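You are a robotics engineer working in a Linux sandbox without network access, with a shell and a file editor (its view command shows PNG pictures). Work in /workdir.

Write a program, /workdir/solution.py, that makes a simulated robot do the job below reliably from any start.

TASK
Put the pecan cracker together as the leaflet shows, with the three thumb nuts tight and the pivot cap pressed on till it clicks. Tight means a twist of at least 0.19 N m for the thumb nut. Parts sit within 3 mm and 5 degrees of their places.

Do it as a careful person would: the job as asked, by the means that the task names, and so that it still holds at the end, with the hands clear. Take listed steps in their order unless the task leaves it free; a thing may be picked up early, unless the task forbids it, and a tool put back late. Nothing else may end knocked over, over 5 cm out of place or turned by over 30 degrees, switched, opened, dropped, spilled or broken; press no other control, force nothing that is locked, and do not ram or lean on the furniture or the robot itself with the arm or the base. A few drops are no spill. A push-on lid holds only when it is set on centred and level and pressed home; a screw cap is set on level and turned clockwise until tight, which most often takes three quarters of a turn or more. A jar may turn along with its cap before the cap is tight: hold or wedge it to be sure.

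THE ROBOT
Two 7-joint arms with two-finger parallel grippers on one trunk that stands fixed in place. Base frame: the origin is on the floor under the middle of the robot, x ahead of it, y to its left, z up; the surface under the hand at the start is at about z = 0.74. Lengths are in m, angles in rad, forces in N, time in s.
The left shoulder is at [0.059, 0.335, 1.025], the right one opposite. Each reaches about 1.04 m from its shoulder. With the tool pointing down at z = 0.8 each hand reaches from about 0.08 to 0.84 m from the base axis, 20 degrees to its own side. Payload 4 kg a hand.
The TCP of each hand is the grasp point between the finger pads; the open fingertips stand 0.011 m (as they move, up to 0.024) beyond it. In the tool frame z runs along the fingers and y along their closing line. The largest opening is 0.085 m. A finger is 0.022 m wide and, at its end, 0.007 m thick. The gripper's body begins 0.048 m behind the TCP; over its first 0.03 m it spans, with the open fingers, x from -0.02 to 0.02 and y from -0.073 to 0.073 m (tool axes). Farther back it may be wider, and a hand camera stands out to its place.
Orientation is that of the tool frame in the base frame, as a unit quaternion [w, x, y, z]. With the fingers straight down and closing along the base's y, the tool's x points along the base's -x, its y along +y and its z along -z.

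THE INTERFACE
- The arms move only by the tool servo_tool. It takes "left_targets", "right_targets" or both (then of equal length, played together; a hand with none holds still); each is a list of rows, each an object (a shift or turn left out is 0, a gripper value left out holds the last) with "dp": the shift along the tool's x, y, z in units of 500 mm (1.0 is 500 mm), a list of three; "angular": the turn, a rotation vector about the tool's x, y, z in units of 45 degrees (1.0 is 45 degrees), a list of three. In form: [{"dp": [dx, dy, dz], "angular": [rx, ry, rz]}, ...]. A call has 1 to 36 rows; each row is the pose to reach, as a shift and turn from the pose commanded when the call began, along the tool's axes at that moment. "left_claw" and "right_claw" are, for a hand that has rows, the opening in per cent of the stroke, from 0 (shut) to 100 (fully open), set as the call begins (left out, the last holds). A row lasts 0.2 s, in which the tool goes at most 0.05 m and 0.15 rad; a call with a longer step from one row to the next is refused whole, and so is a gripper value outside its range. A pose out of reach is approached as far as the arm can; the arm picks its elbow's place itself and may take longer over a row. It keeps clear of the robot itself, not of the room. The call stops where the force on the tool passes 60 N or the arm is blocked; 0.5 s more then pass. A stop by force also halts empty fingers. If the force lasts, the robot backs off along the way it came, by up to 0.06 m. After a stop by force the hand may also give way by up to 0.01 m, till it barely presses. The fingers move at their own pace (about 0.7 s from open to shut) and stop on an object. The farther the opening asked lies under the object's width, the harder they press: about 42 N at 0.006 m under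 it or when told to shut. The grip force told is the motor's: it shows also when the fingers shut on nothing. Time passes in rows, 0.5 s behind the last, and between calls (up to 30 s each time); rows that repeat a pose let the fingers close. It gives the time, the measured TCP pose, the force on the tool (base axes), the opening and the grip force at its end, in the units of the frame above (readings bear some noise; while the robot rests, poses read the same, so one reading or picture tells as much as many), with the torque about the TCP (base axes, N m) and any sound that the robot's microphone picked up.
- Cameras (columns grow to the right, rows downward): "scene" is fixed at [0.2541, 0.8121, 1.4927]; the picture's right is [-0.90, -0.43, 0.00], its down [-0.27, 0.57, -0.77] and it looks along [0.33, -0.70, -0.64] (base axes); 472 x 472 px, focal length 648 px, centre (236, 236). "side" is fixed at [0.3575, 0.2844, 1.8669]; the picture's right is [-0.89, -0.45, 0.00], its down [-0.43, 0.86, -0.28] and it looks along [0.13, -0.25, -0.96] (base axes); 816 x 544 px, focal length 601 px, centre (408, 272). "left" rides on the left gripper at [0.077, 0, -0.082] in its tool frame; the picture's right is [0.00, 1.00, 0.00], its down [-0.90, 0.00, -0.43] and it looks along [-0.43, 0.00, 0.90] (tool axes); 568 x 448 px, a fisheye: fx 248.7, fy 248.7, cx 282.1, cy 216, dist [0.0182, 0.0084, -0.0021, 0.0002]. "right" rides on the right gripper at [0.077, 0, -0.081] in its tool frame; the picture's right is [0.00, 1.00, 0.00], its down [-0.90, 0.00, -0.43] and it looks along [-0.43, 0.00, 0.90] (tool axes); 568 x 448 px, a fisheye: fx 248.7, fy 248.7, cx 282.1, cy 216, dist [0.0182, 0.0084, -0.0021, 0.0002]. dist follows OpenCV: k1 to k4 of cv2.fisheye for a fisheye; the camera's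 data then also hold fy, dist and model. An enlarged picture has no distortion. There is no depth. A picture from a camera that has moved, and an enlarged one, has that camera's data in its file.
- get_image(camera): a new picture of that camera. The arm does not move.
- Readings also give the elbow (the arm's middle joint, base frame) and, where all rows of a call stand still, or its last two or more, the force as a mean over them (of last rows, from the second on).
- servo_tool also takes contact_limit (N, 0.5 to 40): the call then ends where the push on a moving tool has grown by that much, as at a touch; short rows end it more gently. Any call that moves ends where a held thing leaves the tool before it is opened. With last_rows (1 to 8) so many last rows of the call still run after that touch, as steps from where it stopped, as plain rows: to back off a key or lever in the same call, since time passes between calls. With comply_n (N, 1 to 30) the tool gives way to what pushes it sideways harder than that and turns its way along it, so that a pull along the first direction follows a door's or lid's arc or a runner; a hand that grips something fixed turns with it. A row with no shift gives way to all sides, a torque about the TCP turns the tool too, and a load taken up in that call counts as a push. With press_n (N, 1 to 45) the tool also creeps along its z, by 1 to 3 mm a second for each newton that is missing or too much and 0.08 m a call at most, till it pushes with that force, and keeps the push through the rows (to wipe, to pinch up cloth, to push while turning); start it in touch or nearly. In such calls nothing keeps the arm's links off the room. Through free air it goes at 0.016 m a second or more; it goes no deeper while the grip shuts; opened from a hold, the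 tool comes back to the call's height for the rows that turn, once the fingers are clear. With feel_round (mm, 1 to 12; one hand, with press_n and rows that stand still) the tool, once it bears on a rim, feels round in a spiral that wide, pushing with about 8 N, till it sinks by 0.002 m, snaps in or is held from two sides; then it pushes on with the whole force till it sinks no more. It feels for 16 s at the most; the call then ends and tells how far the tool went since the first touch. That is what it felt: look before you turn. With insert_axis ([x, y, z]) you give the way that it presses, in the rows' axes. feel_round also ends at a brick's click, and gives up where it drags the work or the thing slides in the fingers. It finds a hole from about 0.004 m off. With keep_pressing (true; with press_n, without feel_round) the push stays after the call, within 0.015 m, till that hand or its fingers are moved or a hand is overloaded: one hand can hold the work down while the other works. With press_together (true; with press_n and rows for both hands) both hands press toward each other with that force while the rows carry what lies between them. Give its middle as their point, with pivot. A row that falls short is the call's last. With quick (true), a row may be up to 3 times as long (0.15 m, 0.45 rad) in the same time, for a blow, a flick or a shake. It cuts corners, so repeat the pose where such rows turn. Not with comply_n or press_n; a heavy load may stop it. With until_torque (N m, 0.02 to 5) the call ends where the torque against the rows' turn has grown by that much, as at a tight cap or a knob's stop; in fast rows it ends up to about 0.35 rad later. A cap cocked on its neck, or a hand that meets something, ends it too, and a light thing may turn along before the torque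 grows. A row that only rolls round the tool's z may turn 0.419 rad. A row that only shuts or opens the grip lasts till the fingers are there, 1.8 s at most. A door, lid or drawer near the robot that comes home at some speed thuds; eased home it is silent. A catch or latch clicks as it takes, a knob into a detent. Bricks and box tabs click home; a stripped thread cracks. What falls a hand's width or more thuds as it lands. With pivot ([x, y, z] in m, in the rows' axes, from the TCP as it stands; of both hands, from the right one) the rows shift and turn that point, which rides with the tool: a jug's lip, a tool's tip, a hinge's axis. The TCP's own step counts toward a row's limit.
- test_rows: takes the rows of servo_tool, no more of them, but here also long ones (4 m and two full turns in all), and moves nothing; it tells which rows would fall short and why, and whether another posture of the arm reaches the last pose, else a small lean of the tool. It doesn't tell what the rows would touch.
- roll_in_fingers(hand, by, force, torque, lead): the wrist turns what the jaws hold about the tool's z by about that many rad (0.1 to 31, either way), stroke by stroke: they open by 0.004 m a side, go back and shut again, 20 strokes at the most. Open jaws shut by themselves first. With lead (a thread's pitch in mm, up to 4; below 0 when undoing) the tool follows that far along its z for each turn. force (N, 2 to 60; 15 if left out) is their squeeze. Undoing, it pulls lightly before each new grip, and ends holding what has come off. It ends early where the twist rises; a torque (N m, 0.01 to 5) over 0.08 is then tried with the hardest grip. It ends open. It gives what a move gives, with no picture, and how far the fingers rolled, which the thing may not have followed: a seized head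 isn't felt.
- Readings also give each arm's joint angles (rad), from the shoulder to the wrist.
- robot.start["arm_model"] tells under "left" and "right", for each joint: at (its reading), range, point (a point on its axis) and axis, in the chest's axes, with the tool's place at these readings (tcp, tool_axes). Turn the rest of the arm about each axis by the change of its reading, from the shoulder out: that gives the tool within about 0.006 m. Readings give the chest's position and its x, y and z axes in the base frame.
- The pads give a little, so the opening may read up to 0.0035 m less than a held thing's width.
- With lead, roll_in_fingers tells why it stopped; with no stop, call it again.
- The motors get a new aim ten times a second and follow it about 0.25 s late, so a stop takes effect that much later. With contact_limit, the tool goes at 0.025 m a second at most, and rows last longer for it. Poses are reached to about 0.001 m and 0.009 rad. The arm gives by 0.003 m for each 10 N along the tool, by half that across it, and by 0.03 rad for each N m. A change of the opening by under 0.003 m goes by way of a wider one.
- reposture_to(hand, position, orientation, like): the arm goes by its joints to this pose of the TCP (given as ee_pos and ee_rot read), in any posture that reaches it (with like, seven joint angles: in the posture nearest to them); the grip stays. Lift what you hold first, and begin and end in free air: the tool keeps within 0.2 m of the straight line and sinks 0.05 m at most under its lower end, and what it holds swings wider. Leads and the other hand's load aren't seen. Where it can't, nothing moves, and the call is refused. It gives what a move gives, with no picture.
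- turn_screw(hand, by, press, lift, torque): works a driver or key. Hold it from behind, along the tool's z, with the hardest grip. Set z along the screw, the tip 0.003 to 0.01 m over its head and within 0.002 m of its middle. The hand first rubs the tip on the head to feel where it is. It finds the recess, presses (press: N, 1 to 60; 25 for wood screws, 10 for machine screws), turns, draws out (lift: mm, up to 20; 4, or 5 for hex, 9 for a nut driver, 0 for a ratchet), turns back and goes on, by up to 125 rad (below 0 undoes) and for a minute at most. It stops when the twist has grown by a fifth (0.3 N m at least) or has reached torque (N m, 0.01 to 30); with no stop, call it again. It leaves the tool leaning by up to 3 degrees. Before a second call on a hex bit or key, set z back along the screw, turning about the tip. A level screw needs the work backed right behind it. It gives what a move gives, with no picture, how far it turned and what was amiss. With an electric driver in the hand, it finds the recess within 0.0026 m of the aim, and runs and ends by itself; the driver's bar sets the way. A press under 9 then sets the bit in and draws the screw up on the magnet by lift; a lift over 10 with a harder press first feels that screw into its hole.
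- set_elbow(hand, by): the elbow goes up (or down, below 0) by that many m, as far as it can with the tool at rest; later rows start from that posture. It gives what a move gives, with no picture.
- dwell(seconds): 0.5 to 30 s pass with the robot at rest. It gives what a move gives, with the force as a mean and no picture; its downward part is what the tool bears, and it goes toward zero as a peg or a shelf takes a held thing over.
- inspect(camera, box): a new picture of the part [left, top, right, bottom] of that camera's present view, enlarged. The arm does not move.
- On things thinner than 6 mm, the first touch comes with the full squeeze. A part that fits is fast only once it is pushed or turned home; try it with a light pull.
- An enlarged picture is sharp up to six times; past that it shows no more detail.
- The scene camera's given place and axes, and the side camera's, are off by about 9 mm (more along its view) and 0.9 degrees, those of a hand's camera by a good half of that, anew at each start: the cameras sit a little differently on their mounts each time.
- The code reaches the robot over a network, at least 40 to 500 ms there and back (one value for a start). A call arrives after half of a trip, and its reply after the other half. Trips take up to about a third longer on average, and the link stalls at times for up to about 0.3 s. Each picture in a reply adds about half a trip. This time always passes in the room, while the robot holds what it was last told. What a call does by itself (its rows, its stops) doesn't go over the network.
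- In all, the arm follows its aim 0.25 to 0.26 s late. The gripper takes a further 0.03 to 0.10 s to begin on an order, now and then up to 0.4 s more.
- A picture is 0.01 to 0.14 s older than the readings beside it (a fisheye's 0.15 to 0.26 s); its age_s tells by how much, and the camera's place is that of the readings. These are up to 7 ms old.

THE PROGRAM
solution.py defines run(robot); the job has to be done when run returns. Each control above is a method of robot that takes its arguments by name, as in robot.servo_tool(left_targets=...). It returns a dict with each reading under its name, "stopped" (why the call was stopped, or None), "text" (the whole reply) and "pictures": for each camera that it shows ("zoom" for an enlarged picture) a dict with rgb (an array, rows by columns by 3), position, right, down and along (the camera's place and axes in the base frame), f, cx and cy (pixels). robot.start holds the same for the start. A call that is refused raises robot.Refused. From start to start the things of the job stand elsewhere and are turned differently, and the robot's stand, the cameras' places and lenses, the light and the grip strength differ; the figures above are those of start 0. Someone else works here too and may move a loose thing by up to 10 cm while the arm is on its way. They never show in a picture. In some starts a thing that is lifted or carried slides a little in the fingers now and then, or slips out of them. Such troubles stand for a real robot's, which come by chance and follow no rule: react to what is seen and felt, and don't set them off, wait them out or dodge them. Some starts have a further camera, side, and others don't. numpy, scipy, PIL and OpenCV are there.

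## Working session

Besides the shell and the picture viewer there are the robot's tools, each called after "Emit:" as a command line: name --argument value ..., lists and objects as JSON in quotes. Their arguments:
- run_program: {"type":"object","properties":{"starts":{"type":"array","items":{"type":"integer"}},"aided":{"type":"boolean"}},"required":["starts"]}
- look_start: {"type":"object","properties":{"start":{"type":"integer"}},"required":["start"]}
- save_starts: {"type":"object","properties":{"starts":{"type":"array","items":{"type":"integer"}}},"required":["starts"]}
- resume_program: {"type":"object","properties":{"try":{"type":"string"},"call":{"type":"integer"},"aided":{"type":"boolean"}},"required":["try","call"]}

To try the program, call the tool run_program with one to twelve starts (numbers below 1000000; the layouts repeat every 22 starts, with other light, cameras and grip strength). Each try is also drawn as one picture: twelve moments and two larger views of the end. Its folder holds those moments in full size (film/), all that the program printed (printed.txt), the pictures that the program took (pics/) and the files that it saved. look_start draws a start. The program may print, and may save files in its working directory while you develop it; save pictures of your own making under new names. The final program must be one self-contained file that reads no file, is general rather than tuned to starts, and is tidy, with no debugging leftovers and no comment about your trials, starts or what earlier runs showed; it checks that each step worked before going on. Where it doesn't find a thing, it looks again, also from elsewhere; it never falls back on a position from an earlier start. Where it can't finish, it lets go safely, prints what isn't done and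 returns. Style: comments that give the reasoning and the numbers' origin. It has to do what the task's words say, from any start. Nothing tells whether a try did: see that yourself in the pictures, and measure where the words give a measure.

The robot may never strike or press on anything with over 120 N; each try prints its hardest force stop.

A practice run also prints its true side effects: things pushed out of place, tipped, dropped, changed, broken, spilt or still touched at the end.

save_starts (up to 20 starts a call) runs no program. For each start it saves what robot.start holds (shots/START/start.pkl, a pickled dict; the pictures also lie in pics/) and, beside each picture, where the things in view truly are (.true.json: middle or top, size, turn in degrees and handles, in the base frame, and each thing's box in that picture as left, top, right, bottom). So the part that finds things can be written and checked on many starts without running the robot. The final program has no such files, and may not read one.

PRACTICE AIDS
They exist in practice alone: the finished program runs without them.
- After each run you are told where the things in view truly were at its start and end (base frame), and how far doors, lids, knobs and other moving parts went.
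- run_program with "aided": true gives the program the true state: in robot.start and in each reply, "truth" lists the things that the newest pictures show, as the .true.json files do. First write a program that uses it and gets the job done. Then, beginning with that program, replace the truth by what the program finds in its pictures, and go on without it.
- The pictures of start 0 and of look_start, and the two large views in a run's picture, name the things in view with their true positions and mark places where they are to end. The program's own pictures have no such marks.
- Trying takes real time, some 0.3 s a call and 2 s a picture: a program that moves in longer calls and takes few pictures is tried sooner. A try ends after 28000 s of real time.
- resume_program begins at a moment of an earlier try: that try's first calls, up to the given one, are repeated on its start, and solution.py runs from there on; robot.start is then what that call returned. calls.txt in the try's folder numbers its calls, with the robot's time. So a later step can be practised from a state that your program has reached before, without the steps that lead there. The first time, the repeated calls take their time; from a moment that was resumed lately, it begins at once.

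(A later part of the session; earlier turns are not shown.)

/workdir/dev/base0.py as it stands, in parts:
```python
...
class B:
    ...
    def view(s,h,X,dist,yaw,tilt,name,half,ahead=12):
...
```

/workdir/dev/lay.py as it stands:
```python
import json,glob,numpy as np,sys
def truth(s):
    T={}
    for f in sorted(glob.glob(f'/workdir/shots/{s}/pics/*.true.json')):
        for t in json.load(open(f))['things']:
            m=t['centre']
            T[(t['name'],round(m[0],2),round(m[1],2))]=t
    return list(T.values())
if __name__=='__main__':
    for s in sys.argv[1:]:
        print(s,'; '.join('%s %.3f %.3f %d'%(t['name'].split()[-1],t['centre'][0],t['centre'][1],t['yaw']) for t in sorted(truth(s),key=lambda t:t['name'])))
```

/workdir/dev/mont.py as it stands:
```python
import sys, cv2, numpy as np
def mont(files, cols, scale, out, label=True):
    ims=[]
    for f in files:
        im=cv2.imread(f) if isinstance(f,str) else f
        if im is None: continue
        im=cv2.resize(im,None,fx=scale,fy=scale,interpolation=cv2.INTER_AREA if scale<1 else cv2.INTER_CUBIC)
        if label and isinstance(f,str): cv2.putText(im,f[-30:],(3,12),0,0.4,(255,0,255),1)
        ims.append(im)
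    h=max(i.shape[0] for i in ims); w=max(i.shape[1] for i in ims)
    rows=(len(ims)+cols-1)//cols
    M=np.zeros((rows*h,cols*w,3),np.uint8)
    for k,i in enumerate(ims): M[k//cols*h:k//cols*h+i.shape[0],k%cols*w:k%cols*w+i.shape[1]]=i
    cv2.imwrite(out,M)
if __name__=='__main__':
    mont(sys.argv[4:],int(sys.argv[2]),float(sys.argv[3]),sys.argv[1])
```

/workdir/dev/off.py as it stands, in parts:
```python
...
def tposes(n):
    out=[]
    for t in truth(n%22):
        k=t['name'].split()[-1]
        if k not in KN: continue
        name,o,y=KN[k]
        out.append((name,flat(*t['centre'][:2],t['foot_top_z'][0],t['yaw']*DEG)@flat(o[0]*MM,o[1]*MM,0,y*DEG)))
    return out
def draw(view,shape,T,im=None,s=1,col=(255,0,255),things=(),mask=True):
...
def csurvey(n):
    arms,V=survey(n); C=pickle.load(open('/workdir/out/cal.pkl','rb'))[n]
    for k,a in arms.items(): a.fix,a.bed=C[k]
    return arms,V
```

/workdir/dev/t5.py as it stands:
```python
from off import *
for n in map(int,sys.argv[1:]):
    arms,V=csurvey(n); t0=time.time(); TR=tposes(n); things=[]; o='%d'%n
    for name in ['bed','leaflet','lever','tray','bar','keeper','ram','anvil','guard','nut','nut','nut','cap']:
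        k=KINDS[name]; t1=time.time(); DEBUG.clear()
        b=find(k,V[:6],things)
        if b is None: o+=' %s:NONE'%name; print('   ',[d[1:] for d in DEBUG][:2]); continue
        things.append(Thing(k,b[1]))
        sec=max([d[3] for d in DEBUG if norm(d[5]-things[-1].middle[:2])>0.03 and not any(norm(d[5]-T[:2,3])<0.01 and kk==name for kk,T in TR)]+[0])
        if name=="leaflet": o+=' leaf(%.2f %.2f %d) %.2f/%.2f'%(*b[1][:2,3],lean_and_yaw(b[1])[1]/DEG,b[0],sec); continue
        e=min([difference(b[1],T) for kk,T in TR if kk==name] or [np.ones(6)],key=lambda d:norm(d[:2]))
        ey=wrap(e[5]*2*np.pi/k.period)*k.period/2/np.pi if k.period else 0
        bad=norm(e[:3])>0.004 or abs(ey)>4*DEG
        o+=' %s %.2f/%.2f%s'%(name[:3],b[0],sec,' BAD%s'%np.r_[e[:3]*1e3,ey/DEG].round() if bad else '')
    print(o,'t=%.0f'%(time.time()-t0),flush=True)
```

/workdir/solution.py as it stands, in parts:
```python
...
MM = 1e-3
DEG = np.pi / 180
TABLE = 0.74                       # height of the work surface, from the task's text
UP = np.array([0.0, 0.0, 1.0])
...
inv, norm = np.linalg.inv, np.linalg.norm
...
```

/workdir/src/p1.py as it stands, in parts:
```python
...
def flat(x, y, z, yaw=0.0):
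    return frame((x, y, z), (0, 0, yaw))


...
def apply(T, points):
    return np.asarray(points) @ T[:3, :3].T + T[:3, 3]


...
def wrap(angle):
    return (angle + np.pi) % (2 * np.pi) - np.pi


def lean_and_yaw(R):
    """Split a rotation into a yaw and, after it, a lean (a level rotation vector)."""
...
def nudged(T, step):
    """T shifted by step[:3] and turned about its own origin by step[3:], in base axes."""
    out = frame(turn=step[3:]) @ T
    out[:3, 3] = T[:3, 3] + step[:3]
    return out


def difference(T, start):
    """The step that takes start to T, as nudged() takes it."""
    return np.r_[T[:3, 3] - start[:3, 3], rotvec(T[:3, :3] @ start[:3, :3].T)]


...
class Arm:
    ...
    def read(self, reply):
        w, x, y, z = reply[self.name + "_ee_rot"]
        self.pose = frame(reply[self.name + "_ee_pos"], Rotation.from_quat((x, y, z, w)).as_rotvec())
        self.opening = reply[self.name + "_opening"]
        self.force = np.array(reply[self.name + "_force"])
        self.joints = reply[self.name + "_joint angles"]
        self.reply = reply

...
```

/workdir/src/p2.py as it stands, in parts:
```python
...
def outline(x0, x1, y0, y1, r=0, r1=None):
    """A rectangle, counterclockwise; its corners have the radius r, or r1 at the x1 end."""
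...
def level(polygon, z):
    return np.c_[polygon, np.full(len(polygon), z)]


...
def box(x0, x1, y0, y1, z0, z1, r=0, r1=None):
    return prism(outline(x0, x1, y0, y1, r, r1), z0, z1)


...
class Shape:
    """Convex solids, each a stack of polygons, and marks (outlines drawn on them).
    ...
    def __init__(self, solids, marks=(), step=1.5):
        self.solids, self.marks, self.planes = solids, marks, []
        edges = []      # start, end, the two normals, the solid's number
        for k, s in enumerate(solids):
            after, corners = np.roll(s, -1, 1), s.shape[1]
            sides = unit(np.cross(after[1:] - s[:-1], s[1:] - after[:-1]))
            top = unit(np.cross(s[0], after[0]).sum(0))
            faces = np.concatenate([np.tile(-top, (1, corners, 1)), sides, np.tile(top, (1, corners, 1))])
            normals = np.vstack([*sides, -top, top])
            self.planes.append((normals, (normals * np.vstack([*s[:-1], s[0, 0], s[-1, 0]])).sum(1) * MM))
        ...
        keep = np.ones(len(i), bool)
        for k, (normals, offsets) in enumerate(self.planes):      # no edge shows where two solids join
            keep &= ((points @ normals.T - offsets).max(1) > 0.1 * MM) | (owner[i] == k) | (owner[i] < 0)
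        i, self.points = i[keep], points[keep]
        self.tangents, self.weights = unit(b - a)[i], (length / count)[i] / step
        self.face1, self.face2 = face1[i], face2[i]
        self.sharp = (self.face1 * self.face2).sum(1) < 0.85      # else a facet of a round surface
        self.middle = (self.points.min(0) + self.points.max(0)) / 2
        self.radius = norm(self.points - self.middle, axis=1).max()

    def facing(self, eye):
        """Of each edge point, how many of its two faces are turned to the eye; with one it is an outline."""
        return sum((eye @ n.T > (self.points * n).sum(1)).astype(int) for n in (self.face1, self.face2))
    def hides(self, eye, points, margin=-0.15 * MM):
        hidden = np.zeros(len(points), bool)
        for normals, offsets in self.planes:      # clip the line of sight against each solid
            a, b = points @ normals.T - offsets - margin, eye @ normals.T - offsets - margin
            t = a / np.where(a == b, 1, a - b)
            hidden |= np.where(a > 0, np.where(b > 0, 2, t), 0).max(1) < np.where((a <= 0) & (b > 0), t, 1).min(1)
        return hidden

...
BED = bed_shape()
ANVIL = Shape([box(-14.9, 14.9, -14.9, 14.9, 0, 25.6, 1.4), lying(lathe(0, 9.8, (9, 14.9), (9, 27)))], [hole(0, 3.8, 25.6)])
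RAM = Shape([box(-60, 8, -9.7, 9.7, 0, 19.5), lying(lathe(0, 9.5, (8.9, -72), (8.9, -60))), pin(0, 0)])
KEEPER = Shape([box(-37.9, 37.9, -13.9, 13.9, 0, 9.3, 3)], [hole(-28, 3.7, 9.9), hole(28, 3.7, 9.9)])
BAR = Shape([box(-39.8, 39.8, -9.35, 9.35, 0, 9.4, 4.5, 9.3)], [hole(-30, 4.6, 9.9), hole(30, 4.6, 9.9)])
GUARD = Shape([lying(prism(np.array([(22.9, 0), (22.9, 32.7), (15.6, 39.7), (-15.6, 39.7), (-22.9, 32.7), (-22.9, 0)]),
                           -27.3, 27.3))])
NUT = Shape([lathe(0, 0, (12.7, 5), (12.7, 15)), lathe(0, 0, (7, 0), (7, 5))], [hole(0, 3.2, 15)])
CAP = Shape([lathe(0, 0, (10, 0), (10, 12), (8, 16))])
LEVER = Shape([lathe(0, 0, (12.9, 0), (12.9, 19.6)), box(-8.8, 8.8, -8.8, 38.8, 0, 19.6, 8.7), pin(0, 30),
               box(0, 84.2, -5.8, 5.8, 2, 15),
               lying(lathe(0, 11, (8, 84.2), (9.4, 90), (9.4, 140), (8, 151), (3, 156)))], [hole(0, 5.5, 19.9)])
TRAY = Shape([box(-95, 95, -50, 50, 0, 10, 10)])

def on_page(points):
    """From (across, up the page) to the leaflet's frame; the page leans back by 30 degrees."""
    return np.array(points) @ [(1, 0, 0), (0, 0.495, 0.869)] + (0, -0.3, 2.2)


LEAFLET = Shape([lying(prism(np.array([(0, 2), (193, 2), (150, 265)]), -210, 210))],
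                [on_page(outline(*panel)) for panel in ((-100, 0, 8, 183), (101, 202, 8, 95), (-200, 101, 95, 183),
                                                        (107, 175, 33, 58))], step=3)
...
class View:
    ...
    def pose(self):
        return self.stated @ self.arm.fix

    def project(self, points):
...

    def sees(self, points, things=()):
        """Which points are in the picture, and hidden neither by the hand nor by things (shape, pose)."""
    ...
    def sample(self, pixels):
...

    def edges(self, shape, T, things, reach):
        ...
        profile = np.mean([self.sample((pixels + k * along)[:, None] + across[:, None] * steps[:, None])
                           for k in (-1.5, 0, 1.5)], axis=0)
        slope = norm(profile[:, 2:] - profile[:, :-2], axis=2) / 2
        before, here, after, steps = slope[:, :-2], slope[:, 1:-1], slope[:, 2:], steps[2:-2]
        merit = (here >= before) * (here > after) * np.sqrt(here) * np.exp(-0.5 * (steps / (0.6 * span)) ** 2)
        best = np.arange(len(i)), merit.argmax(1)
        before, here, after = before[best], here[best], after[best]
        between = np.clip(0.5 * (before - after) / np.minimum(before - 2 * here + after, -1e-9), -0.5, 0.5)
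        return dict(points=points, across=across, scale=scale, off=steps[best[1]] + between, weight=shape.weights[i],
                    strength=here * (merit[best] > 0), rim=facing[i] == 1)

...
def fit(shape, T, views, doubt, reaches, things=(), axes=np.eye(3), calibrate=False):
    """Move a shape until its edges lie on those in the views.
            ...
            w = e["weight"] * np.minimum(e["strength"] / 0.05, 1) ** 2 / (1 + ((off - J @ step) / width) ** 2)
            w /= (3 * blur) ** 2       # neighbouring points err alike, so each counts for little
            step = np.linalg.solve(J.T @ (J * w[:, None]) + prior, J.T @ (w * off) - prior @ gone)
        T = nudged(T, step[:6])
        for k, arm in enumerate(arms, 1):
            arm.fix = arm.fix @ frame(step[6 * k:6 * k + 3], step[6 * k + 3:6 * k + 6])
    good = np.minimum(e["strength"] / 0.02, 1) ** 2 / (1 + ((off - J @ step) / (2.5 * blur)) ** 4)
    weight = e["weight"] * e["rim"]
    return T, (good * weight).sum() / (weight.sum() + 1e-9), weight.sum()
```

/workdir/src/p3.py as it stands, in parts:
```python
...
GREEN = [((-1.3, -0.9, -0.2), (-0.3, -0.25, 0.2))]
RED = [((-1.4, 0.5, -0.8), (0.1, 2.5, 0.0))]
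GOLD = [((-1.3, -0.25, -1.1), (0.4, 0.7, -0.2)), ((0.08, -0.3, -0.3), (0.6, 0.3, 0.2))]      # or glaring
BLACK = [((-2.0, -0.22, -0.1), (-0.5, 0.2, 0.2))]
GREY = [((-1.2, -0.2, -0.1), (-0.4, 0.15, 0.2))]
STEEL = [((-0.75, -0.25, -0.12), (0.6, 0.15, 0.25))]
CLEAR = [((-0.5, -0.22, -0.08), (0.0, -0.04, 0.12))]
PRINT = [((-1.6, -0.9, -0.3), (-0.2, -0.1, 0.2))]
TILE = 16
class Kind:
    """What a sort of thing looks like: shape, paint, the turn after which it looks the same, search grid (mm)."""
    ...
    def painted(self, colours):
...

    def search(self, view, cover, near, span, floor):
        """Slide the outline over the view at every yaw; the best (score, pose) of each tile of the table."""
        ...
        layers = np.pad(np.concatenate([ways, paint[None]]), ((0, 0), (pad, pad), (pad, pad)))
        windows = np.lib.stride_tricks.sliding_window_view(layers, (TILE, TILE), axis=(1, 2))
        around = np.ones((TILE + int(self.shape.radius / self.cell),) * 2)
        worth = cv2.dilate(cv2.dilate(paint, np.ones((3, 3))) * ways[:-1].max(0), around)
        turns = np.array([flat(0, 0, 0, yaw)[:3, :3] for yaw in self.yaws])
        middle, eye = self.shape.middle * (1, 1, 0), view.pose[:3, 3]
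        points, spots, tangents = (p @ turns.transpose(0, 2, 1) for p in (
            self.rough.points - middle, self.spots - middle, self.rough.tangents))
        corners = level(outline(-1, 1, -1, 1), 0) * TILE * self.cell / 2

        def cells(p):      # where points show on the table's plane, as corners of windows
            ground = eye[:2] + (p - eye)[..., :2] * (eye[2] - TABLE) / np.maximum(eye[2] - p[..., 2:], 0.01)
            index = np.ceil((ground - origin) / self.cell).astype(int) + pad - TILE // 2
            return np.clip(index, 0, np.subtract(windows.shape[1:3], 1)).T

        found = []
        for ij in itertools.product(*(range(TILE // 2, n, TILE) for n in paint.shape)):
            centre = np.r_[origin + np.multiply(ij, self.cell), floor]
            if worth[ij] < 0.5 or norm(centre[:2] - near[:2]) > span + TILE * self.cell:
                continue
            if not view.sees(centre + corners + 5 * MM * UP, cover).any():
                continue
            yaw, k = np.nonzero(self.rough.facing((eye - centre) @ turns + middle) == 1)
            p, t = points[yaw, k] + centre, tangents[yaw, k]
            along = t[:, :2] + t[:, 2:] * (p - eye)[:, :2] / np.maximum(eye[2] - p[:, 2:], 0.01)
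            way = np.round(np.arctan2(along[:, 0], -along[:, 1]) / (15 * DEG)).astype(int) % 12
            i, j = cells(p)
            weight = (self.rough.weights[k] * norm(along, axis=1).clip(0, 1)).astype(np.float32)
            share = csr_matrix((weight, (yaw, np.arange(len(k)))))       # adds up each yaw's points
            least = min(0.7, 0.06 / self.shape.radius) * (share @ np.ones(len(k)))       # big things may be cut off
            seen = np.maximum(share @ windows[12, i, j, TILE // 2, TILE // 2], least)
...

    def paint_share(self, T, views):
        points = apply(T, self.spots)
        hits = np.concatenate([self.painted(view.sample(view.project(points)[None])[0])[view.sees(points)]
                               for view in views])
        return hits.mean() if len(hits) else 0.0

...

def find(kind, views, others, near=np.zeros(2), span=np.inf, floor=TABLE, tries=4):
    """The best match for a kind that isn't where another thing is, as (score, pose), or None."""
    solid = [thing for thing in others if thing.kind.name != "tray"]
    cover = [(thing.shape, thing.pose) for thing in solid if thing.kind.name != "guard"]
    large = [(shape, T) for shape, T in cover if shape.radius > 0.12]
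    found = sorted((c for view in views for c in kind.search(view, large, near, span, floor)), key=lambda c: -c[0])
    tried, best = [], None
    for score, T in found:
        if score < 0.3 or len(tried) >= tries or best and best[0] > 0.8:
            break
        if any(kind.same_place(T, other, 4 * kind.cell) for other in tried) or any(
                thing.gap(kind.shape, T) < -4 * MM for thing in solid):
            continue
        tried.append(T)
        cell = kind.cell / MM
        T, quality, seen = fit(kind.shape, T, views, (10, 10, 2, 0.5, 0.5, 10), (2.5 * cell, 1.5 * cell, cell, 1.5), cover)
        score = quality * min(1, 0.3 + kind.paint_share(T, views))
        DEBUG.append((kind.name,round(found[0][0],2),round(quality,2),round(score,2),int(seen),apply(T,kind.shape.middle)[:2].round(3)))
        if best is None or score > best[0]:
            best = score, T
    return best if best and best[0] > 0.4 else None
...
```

```bash
cd /workdir; python - <<'E'
s=open('src/p3.py').read()
old=s[s.index('        found = []\n        for ij in'):s.index('            yaw, k = np.nonzero')]
new='''        tiles = np.argwhere(worth[TILE // 2::TILE, TILE // 2::TILE] > 0.5) * TILE + TILE // 2
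        centres = level(origin + tiles * self.cell, floor)
        centres = centres[norm((centres - near)[:, :2], axis=1) < span + TILE * self.cell]
        corners = centres[:, None] + level(outline(-1, 1, -1, 1) * TILE * self.cell / 2, 5 * MM)
        found = []
        for centre in centres[view.sees(corners.reshape(-1, 3), cover).reshape(-1, 4).any(1)]:
'''
s=s.replace(old,new).replace('''        corners = level(outline(-1, 1, -1, 1), 0) * TILE * self.cell / 2
''','').replace('near=np.zeros(2)','near=np.zeros(3)')
open('src/p3.py','w').write(s)
E
cd dev; export OMP_NUM_THREADS=1; (timeout 560 python t5.py $(seq 110 120) > ../out/a.txt 2>&1 & timeout 560 python t5.py $(seq 121 131) > ../out/b.txt 2>&1; wait); cut -c1-330 ../out/a.txt ../out/b.txt
```

```text
110 bed 0.88/0.00 leaf(0.83 0.03 -87) 0.79/0.38 lev 0.91/0.00 tra 0.65/0.57 bar 0.98/0.00 kee 0.91/0.00 ram 0.85/0.00 anv 0.87/0.00 gua 0.78/0.21 nut 0.78/0.00 nut 0.75/0.00 nut 0.97/0.00 cap 0.80/0.45 t=49
111 bed 0.87/0.00 leaf(0.82 0.01 -86) 0.78/0.43 lev 0.77/0.00 tra 0.74/0.47 BAD[1000. 1000. 1000.   57.] bar 0.96/0.00 kee 0.87/0.00 ram 0.78/0.48 anv 0.82/0.00 gua 0.89/0.00 nut 0.81/0.00 nut 1.00/0.00 nut 0.77/0.00 cap 0.73/0.50 t=49
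112 bed 0.88/0.00 leaf(0.85 -0.03 -90) 0.79/0.19 lev 0.78/0.00 tra 0.79/0.45 BAD[ 2.  0. -6.  0.] bar 0.81/0.00 kee 0.92/0.00 ram 0.69/0.35 anv 0.71/0.28 gua 0.89/0.00 nut 0.89/0.00 nut 0.79/0.00 nut 0.83/0.00 cap 0.64/0.30 t=43
113 bed 0.91/0.00 leaf(0.83 0.04 -85) 0.79/0.26 lev 0.88/0.00 tra 0.65/0.55 bar 0.92/0.00 kee 0.86/0.00 ram 0.65/0.30 BAD[  15.  -61.   -1. -180.] anv 0.86/0.00 gua 0.92/0.00 nut 0.86/0.00 nut 0.93/0.00 nut 0.99/0.00 cap 0.77/0.44 t=48
114 bed 0.92/0.00 leaf(0.82 0.03 -92) 0.77/0.42 lev 0.86/0.00 tra 0.81/0.00 bar 0.95/0.00 kee 0.91/0.00 ram 0.63/0.41 anv 0.76/0.13 gua 0.87/0.00 nut 0.80/0.00 nut 0.83/0.00 nut 0.83/0.00 cap 0.81/0.00 t=43
115 bed 0.89/0.00 leaf(0.84 0.01 -90) 0.79/0.24 lev 0.82/0.00 tra 0.88/0.00 bar 0.78/0.62 BAD[ -1.   1.  -0. 180.] kee 0.93/0.00 ram 0.90/0.00 anv 0.78/0.22 gua 0.91/0.00 nut 0.80/0.00 nut 0.89/0.00 nut 0.90/0.00 cap 0.78/0.17 t=41
116 bed 0.78/0.39 leaf(0.82 0.05 -95) 0.77/0.34 lev 0.83/0.00 tra 0.77/0.27 bar 0.93/0.00 BAD[  -1.   -0.   -1. -180.] kee 0.95/0.00 ram 0.79/0.51 anv 0.88/0.00 gua 0.89/0.00 nut 0.81/0.00 nut 0.84/0.00 nut 0.92/0.00 cap 0.76/0.18 t=49
117 bed 0.88/0.00 leaf(0.84 0.06 -91) 0.63/0.32 lev 0.57/0.00 BAD[-6.  2.  0.  2.] tra 0.66/0.05 BAD[-1. -5. -6.  2.] bar 0.76/0.55 kee 0.88/0.00 ram 0.88/0.00 anv 0.80/0.00 gua 0.83/0.00 nut 0.94/0.00 nut 0.94/0.00 nut 0.66/0.00 cap 0.49/0.12 t=46
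118 bed 0.89/0.00 leaf(0.84 -0.11 -90) 0.85/0.00 lev 0.84/0.00 tra 0.79/0.44 bar 0.92/0.00 kee 0.91/0.00 ram 0.79/0.36 anv 0.87/0.00 gua 0.87/0.00 nut 0.81/0.00 nut 0.99/0.00 nut 0.87/0.00 cap 0.78/0.18 t=41
119 bed 0.91/0.00 leaf(0.84 0.10 -87) 0.84/0.00 lev 0.77/0.00 tra 0.76/0.00 BAD[ 1.  0. -7.  0.] bar 0.85/0.00 kee 0.89/0.00 ram 0.69/0.36 anv 0.80/0.00 gua 0.84/0.00 nut 0.77/0.00 nut 0.91/0.00 nut 0.82/0.00 cap 0.67/0.37 t=46
120 bed 0.92/0.00 leaf(0.83 0.09 -90) 0.83/0.00 lev 0.82/0.00 tra 0.84/0.00 bar 0.88/0.00 kee 0.95/0.00 ram 0.77/0.20 anv 0.82/0.00 gua 0.81/0.00 nut 0.83/0.00 nut 0.81/0.00 nut 0.94/0.00 cap 0.80/0.00 t=40
121 bed 0.91/0.00 leaf(0.85 -0.01 -89) 0.79/0.35 lev 0.79/0.29 tra 0.69/0.15 BAD[ 1. -0. -5.  0.] bar 0.88/0.00 kee 0.87/0.00 ram 0.80/0.34 anv 0.78/0.00 gua 0.86/0.00 nut 0.82/0.00 nut 0.77/0.00 nut 1.00/0.00 cap 0.73/0.42 t=41
122 bed 0.87/0.00 leaf(0.84 -0.06 -88) 0.82/0.00 lev 0.79/0.00 tra 0.79/0.44 bar 0.89/0.00 kee 0.81/0.00 ram 0.73/0.33 anv 0.84/0.00 gua 0.82/0.00 nut 0.77/0.00 nut 0.73/0.00 nut 0.69/0.19 cap 0.63/0.35 t=43
123 bed 0.90/0.00 leaf(0.83 0.01 -91) 0.68/0.38 lev 0.83/0.00 BAD[ 2. -3. -2. -1.] tra 0.82/0.00 BAD[ 0. -2. -4. -0.] bar 0.72/0.00 kee 0.85/0.00 ram 0.82/0.00 anv 0.67/0.20 gua 0.78/0.42 nut 0.77/0.30 nut 0.72/0.00 nut 0.71/0.00 cap 0.72/0.00 t=35
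124 bed 0.88/0.43 leaf(0.81 0.14 -87) 0.83/0.00 lev 0.88/0.00 tra 0.80/0.00 bar 0.94/0.00 kee 0.97/0.00 ram 0.74/0.28 anv 0.85/0.00 gua 0.84/0.00 nut 0.81/0.00 nut 0.86/0.00 nut 0.80/0.00 cap 0.75/0.44 BAD[-1.  3. -7.  0.] t=32
125 bed 0.89/0.00 leaf(0.84 0.15 -89) 0.81/0.00 lev 0.85/0.00 tra 0.73/0.26 bar 0.79/0.34 kee 0.85/0.00 ram 0.87/0.00 anv 0.82/0.00 gua 0.82/0.00 nut 0.74/0.00 nut 0.99/0.00 nut 0.85/0.00 cap 0.52/0.18 t=35
126 bed 0.77/0.34 leaf(0.87 -0.16 -85) 0.87/0.00 lev 0.82/0.00 tra 0.85/0.00 bar 0.93/0.00 kee 0.88/0.00 ram 0.82/0.00 anv 0.67/0.27 gua 0.90/0.00 nut 0.81/0.00 nut 0.83/0.00 nut 0.83/0.00 cap 0.97/0.00 t=35
127 bed 0.91/0.00 leaf(0.84 -0.10 -89) 0.77/0.41 lev 0.85/0.00 tra 0.79/0.28 BAD[-2. -0. -4.  0.] bar 0.80/0.37 kee 0.95/0.00 ram 0.85/0.67 BAD[312. 255.   0. 142.] anv 0.80/0.29 gua 0.88/0.00 nut 0.80/0.00 nut 0.95/0.00 nut 0.74/0.25 cap 0.61/0.44 t=33
128 bed 0.88/0.00 leaf(0.84 -0.00 -90) 0.75/0.34 lev 0.73/0.31 tra 0.70/0.27 bar 0.84/0.00 kee 0.79/0.42 ram 0.65/0.29 anv 0.78/0.28 gua 0.89/0.00 nut 0.87/0.00 nut 1.00/0.00 nut 0.98/0.00 cap 0.63/0.45 t=35
129 bed 0.86/0.00 leaf(0.84 -0.10 -88) 0.83/0.00 lev 0.88/0.00 tra 0.81/0.00 BAD[ 0. -0. -5.  0.] bar 0.95/0.00 kee 0.92/0.00 ram 0.68/0.39 anv 0.80/0.00 gua 0.84/0.00 nut 0.83/0.00 nut 0.83/0.00 nut 1.00/0.00 cap 0.68/0.42 t=37
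130 bed 0.83/0.00 leaf(0.82 -0.00 -91) 0.42/0.17 lev 0.69/0.35 tra 0.86/0.00 BAD[ 1. -2. -7.  1.] bar 0.63/0.48 kee 0.86/0.00 ram 0.77/0.25 anv 0.78/0.23 gua 0.81/0.00 nut 0.68/0.00 nut 0.68/0.00 nut 0.64/0.00 cap 0.59/0.38 t=39
131 bed 0.81/0.00 leaf(0.84 0.00 -89) 0.76/0.23 lev 0.91/0.00 tra 0.80/0.28 bar 0.97/0.00 kee 0.94/0.00 ram 0.89/0.00 anv 0.78/0.31 gua 0.86/0.00 nut 0.76/0.21 nut 0.72/0.21 nut 0.72/0.00 cap 0.76/0.21 BAD[-33. 352.   2.   0.] t=37
```

```bash
cd /workdir/dev; cat > t6.py <<'E'
from off import *
ims=[]
def crop(v,S,T,r=50):
    c=v.project(apply(T,S.middle)[None])[0]
    if not (0<c[0]<568 and 0<c[1]<568): return None
    im=draw(v,S,T,s=3); im=cv2.copyMakeBorder(im,r*3,r*3,r*3,r*3,cv2.BORDER_CONSTANT)
    x,y=(c*3).astype(int); return im[y:y+6*r,x:x+6*r].copy()
for n,name,e in ((113,'ram',(15,-61,-1,-180)),(127,'ram',(312,255,0,142)),(131,'cap',(-33,352,2,0)),(124,'cap',(-1,3,-7,0))):
    arms,V=csurvey(n); T=[T for k,T in tposes(n) if k==name][0]; S=KINDS[name].shape
    for X in (T,nudged(T,np.r_[np.array(e[:3])*MM,0,0,e[3]*DEG])):
        X,q,L=fit(S,X,V[:6],(10,10,2,.5,.5,10),(3,2,1.5)); print(n,name,X[:3,3],q,L,KINDS[name].paint_share(X,V[:6]))
        c=[crop(v,S,X) for v in V[:6]]; c=[a for a in c if a is not None]+[np.zeros((300,300,3),np.uint8)]*3
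        ims+=c[:3]
mont(ims,6,1,'/workdir/out/m1.png')
E
python t6.py
```

```text
113 ram [0.55 0.39 0.74] 0.7431432954952275 486.14453145809654 1.0
113 ram [0.56 0.33 0.74] 0.6472301176246087 537.1966917203173 1.0
127 ram [ 0.7  -0.12  0.74] 0.653970860863549 510.2831257752775 1.0
127 ram [1.01 0.13 0.74] 0.4883543061347957 199.31205933388807 1.0
131 cap [ 0.75 -0.29  0.74] 0.7026768034263822 119.06312203939149 1.0
131 cap [0.71 0.06 0.74] 0.7511031967632743 181.40207210612692 0.4722222222222222
124 cap [ 0.44 -0.2   0.74] 0.8597085128681184 115.536763020833 1.0
124 cap [ 0.43 -0.2   0.74] 0.7427410301500288 115.536763020833 1.0
```

View /workdir/out/m1.png

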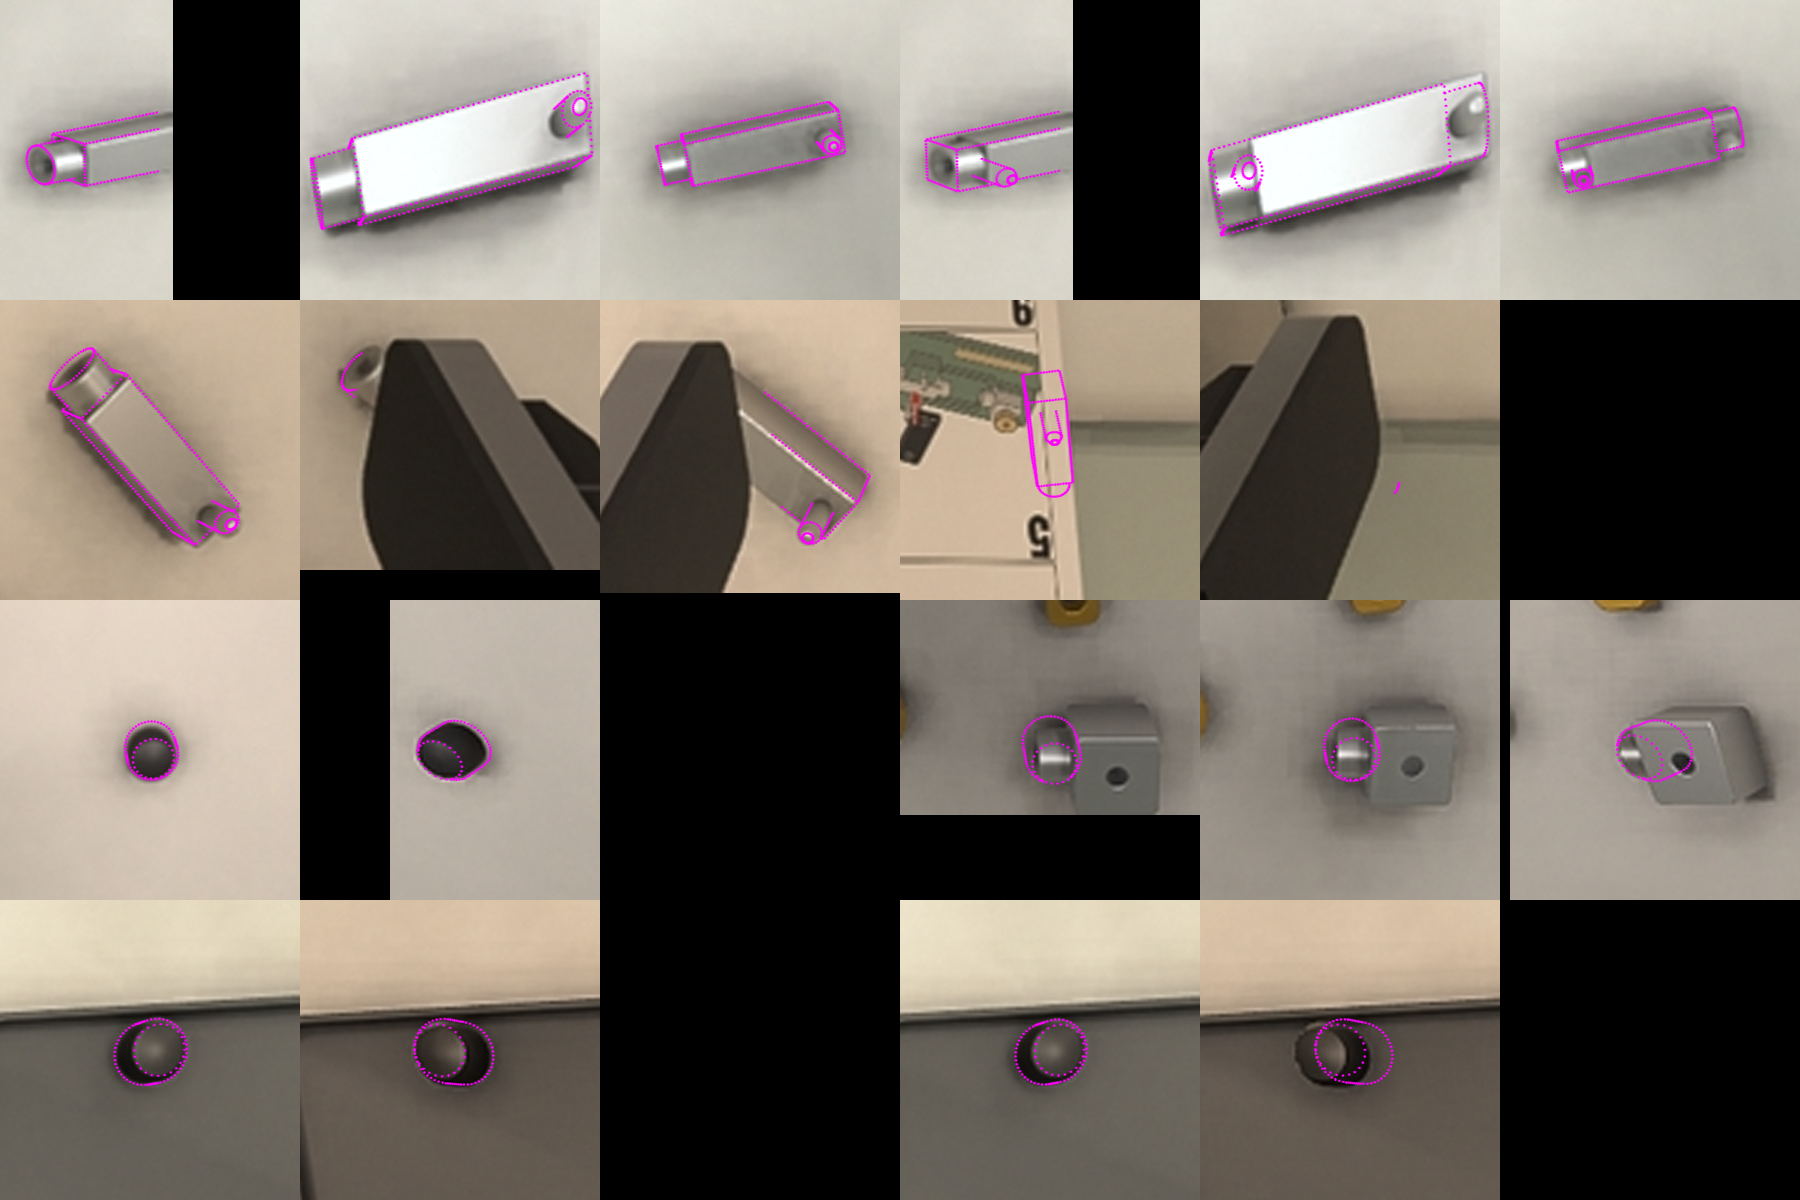

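```bash
cd /workdir; python - <<'E'
s=open('src/p3.py').read()
i=s.index('    def paint_share')
s=s[:i]+'''    def rate(self, T, views, cover, doubt, reaches, axes=np.eye(3)):
        """Fit from T. Returns a score from 0 to 1 (edges and paint are right, and enough shows) and the pose."""
        T, quality, seen = fit(self.shape, T, views, doubt, reaches, cover, axes)
        points = apply(T, self.spots)
        hits = np.concatenate([self.painted(view.sample(view.project(points)[None])[0])[view.sees(points, cover)]
                               for view in views])
        paint = hits.mean() if len(hits) else 0.7
        return quality * min(1, 0.3 + paint) * min(1, seen / min(4 * self.shape.radius, 0.12)), T

    def settle(self, T, views, cover, reaches):
        """Fit a thing that lies level, trying it end for end as well."""
        ends = [T]
        if self.name in ("ram", "bar"):
            ends.append(T @ flat(*2 * self.shape.middle[:2], 0, np.pi))
        return max((self.rate(E, views, cover, (10, 10, 0.7, 0.5, 0.5, 10), reaches) for E in ends), key=first)

    def alike(self, T):
        """The poses in which it looks the same as in T."""
        return [T @ flat(0, 0, 0, yaw) for yaw in np.arange(0, 6.2, self.period or 20 * DEG)]

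    def apart(self, A, B):
        """The distance and the angle between two of its poses."""
        step = difference(A, B)
        turn = wrap(lean_and_yaw(inv(B) @ A)[1] * 2 * np.pi / self.period) * self.period / 2 / np.pi if self.period else 0
        return norm(step[:3]), max(abs(turn), np.arccos(min(1, A[:3, 2] @ B[:3, 2])))


def first(pair):
    return pair[0]


class Thing:
    def __init__(self, kind, pose):
        self.kind, self.name, self.shape, self.pose = kind, kind.name, kind.shape, pose
        self.mounted = False        # it rides on the bed

    @property
    def middle(self):
        return apply(self.pose, self.shape.middle)

    def gap(self, shape, T):
        """The room between this thing and another shape, if under 3 cm; below 0 they overlap."""
        ours, theirs = apply(self.pose, self.shape.corners), apply(T, shape.corners)
        apart = np.maximum(ours.min(0) - theirs.max(0), theirs.min(0) - ours.max(0)).max()
        if apart > 0.03:
            return apart
        between = inv(self.pose) @ T
        return min(self.shape.gap(apply(between, shape.probes)), shape.gap(apply(inv(between), self.shape.probes)))


KINDS = {kind.name: kind for kind in (
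    Kind("bed", BED, GREEN, cell=5),
    Kind("leaflet", LEAFLET, PRINT, cell=6, yaws=np.arange(-110, -69, 2.5) * DEG,       # it faces the reader
         spots=on_page([(-180, 25), (-55, 27), (30, 52), (60, 42), (160, 55), (115, 55), (-175, 115), (-75, 115)])),
    Kind("lever", LEVER, RED, cell=3), Kind("tray", TRAY, GREY, 180, cell=4), Kind("bar", BAR, GOLD),
    Kind("keeper", KEEPER, BLACK, 180), Kind("ram", RAM, STEEL), Kind("anvil", ANVIL, STEEL),
    Kind("guard", GUARD, CLEAR, 180), Kind("nut", NUT, GOLD, 0, 1.5), Kind("cap", CAP, BLACK, 0, 1.5))}


def cover_of(things):
    """What can hide a thing: all but the clear guard."""
    return [(thing.shape, thing.pose) for thing in things if thing.name != "guard"]


def floor_at(point, things):
    """The height at which a small thing would lie here: on the table, in the tray or on the bed's slab."""
    for thing in things:
        if thing.name in ("tray", "bed") and thing.shape.hides(
                apply(inv(thing.pose), point + UP), apply(inv(thing.pose), [(*point[:2], TABLE)]))[0]:
            return TABLE + thing.shape.solids[0][..., 2].max() * MM
    return TABLE


def find(kind, views, others, near=np.zeros(3), span=np.inf):
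    """The best match for a kind that isn't where another thing is, as (score, pose), or None."""
    cover, cell = cover_of(others), kind.cell / MM
    large = [(shape, T) for shape, T in cover if shape.radius > 0.12]
    found = sorted((c for view in views for c in kind.search(view, large, near, span, TABLE)), key=first, reverse=True)
    tried, best = [], (0, None)
    for score, T in found:
        if score < 0.3 or len(tried) == 5 or best[0] > 0.85:
            break
        T[2, 3] = floor_at(apply(T, kind.shape.middle), others)
        if any(kind.apart(T, other) < (4 * kind.cell,) for other in tried) or any(
                thing.gap(kind.shape, T) < -4 * MM for thing in others if thing.name != "tray"):
            continue
        tried.append(T)
        best = max(best, kind.settle(T, views, cover, (2.5 * cell, 1.5 * cell, cell, 1.5)), key=first)
    return best if best[0] > 0.4 else None
'''
open('src/p3.py','w').write(s)
s=open('src/p2.py').read()
s=s.replace('''        self.radius = norm(self.points - self.middle, axis=1).max()
''','''        self.radius = norm(self.points - self.middle, axis=1).max()
        self.corners = np.vstack([s.reshape(-1, 3) for s in solids]) * MM
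        self.probes = np.vstack([self.points[::2], [s.mean((0, 1)) * MM for s in solids]])      # to test for overlap
''')
s=s.replace("weight=shape.weights[i],","weight=shape.weights[i],")
s=s.replace("(weight.sum() + 1e-9), weight.sum()","(weight.sum() + 1e-9), weight.sum() * shape.step")
s=s.replace("self.solids, self.marks, self.planes = solids, marks, []","self.solids, self.marks, self.step, self.planes = solids, marks, step * MM, []")
s=s.replace('''TRAY = Shape([box(-95, 95, -50, 50, 0, 10, 10)])''','''TRAY = Shape([box(-95, 95, -50, 50, 0, 4, 10)] + [box(-87, 87, s * 46, s * 50, 4, 10) for s in (1, -1)]
             + [box(x, x + 4, -42, 42, 4, 10) for x in (-95, 91)])''')
open('src/p2.py','w').write(s)
E
cd dev; cat > t7.py <<'E'
from off import *
ims=[]
for n in (124,126,118):
    arms,V=csurvey(n); T=[T for k,T in tposes(n) if k=='tray'][0]
    print([t for t in truth(n%22) if 'tray' in t['name']][0])
    for v in V[:2]:
        c=v.project(T[None,:3,3])[0]
        if not(60<c[0]<500 and 60<c[1]<500): continue
        im=draw(v,TRAY,T,s=3); im=cv2.copyMakeBorder(im,500,500,500,500,cv2.BORDER_CONSTANT); x,y=(c*3).astype(int)+500
        ims.append(im[y-300:y+300,x-450:x+450]); print(fit(TRAY,T,[v],(5,5,.1,.1,.1,3),(3,2,1))[1:])
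mont(ims[:4],2,1,'/workdir/out/m1.png')
E
python t7.py
```

```text
{'name': 'parts tray', 'centre': [0.469, -0.162, 0.745], 'size': [0.19, 0.1, 0.01], 'yaw': -87.0, 'tilt': 0, 'foot_top_z': [0.74, 0.75], 'box': [568, 243, 710, 359]}
(np.float64(0.6481574451017961), np.float64(0.7212373055608624))
{'name': 'parts tray', 'centre': [0.571, -0.385, 0.745], 'size': [0.19, 0.1, 0.01], 'yaw': -79.0, 'tilt': 0, 'foot_top_z': [0.74, 0.75], 'box': [127, 277, 250, 374]}
(np.float64(0.4820947819921937), np.float64(0.63667296091046))
(np.float64(0.6282488654074879), np.float64(0.8143659948616669))
{'name': 'parts tray', 'centre': [0.577, -0.366, 0.745], 'size': [0.19, 0.1, 0.01], 'yaw': -76.0, 'tilt': 0, 'foot_top_z': [0.74, 0.75], 'box': [532, 269, 645, 334]}
(np.float64(0.4956453198760272), np.float64(0.80967296091046))
(np.float64(0.6642318195024738), np.float64(0.8888016502112647))
```

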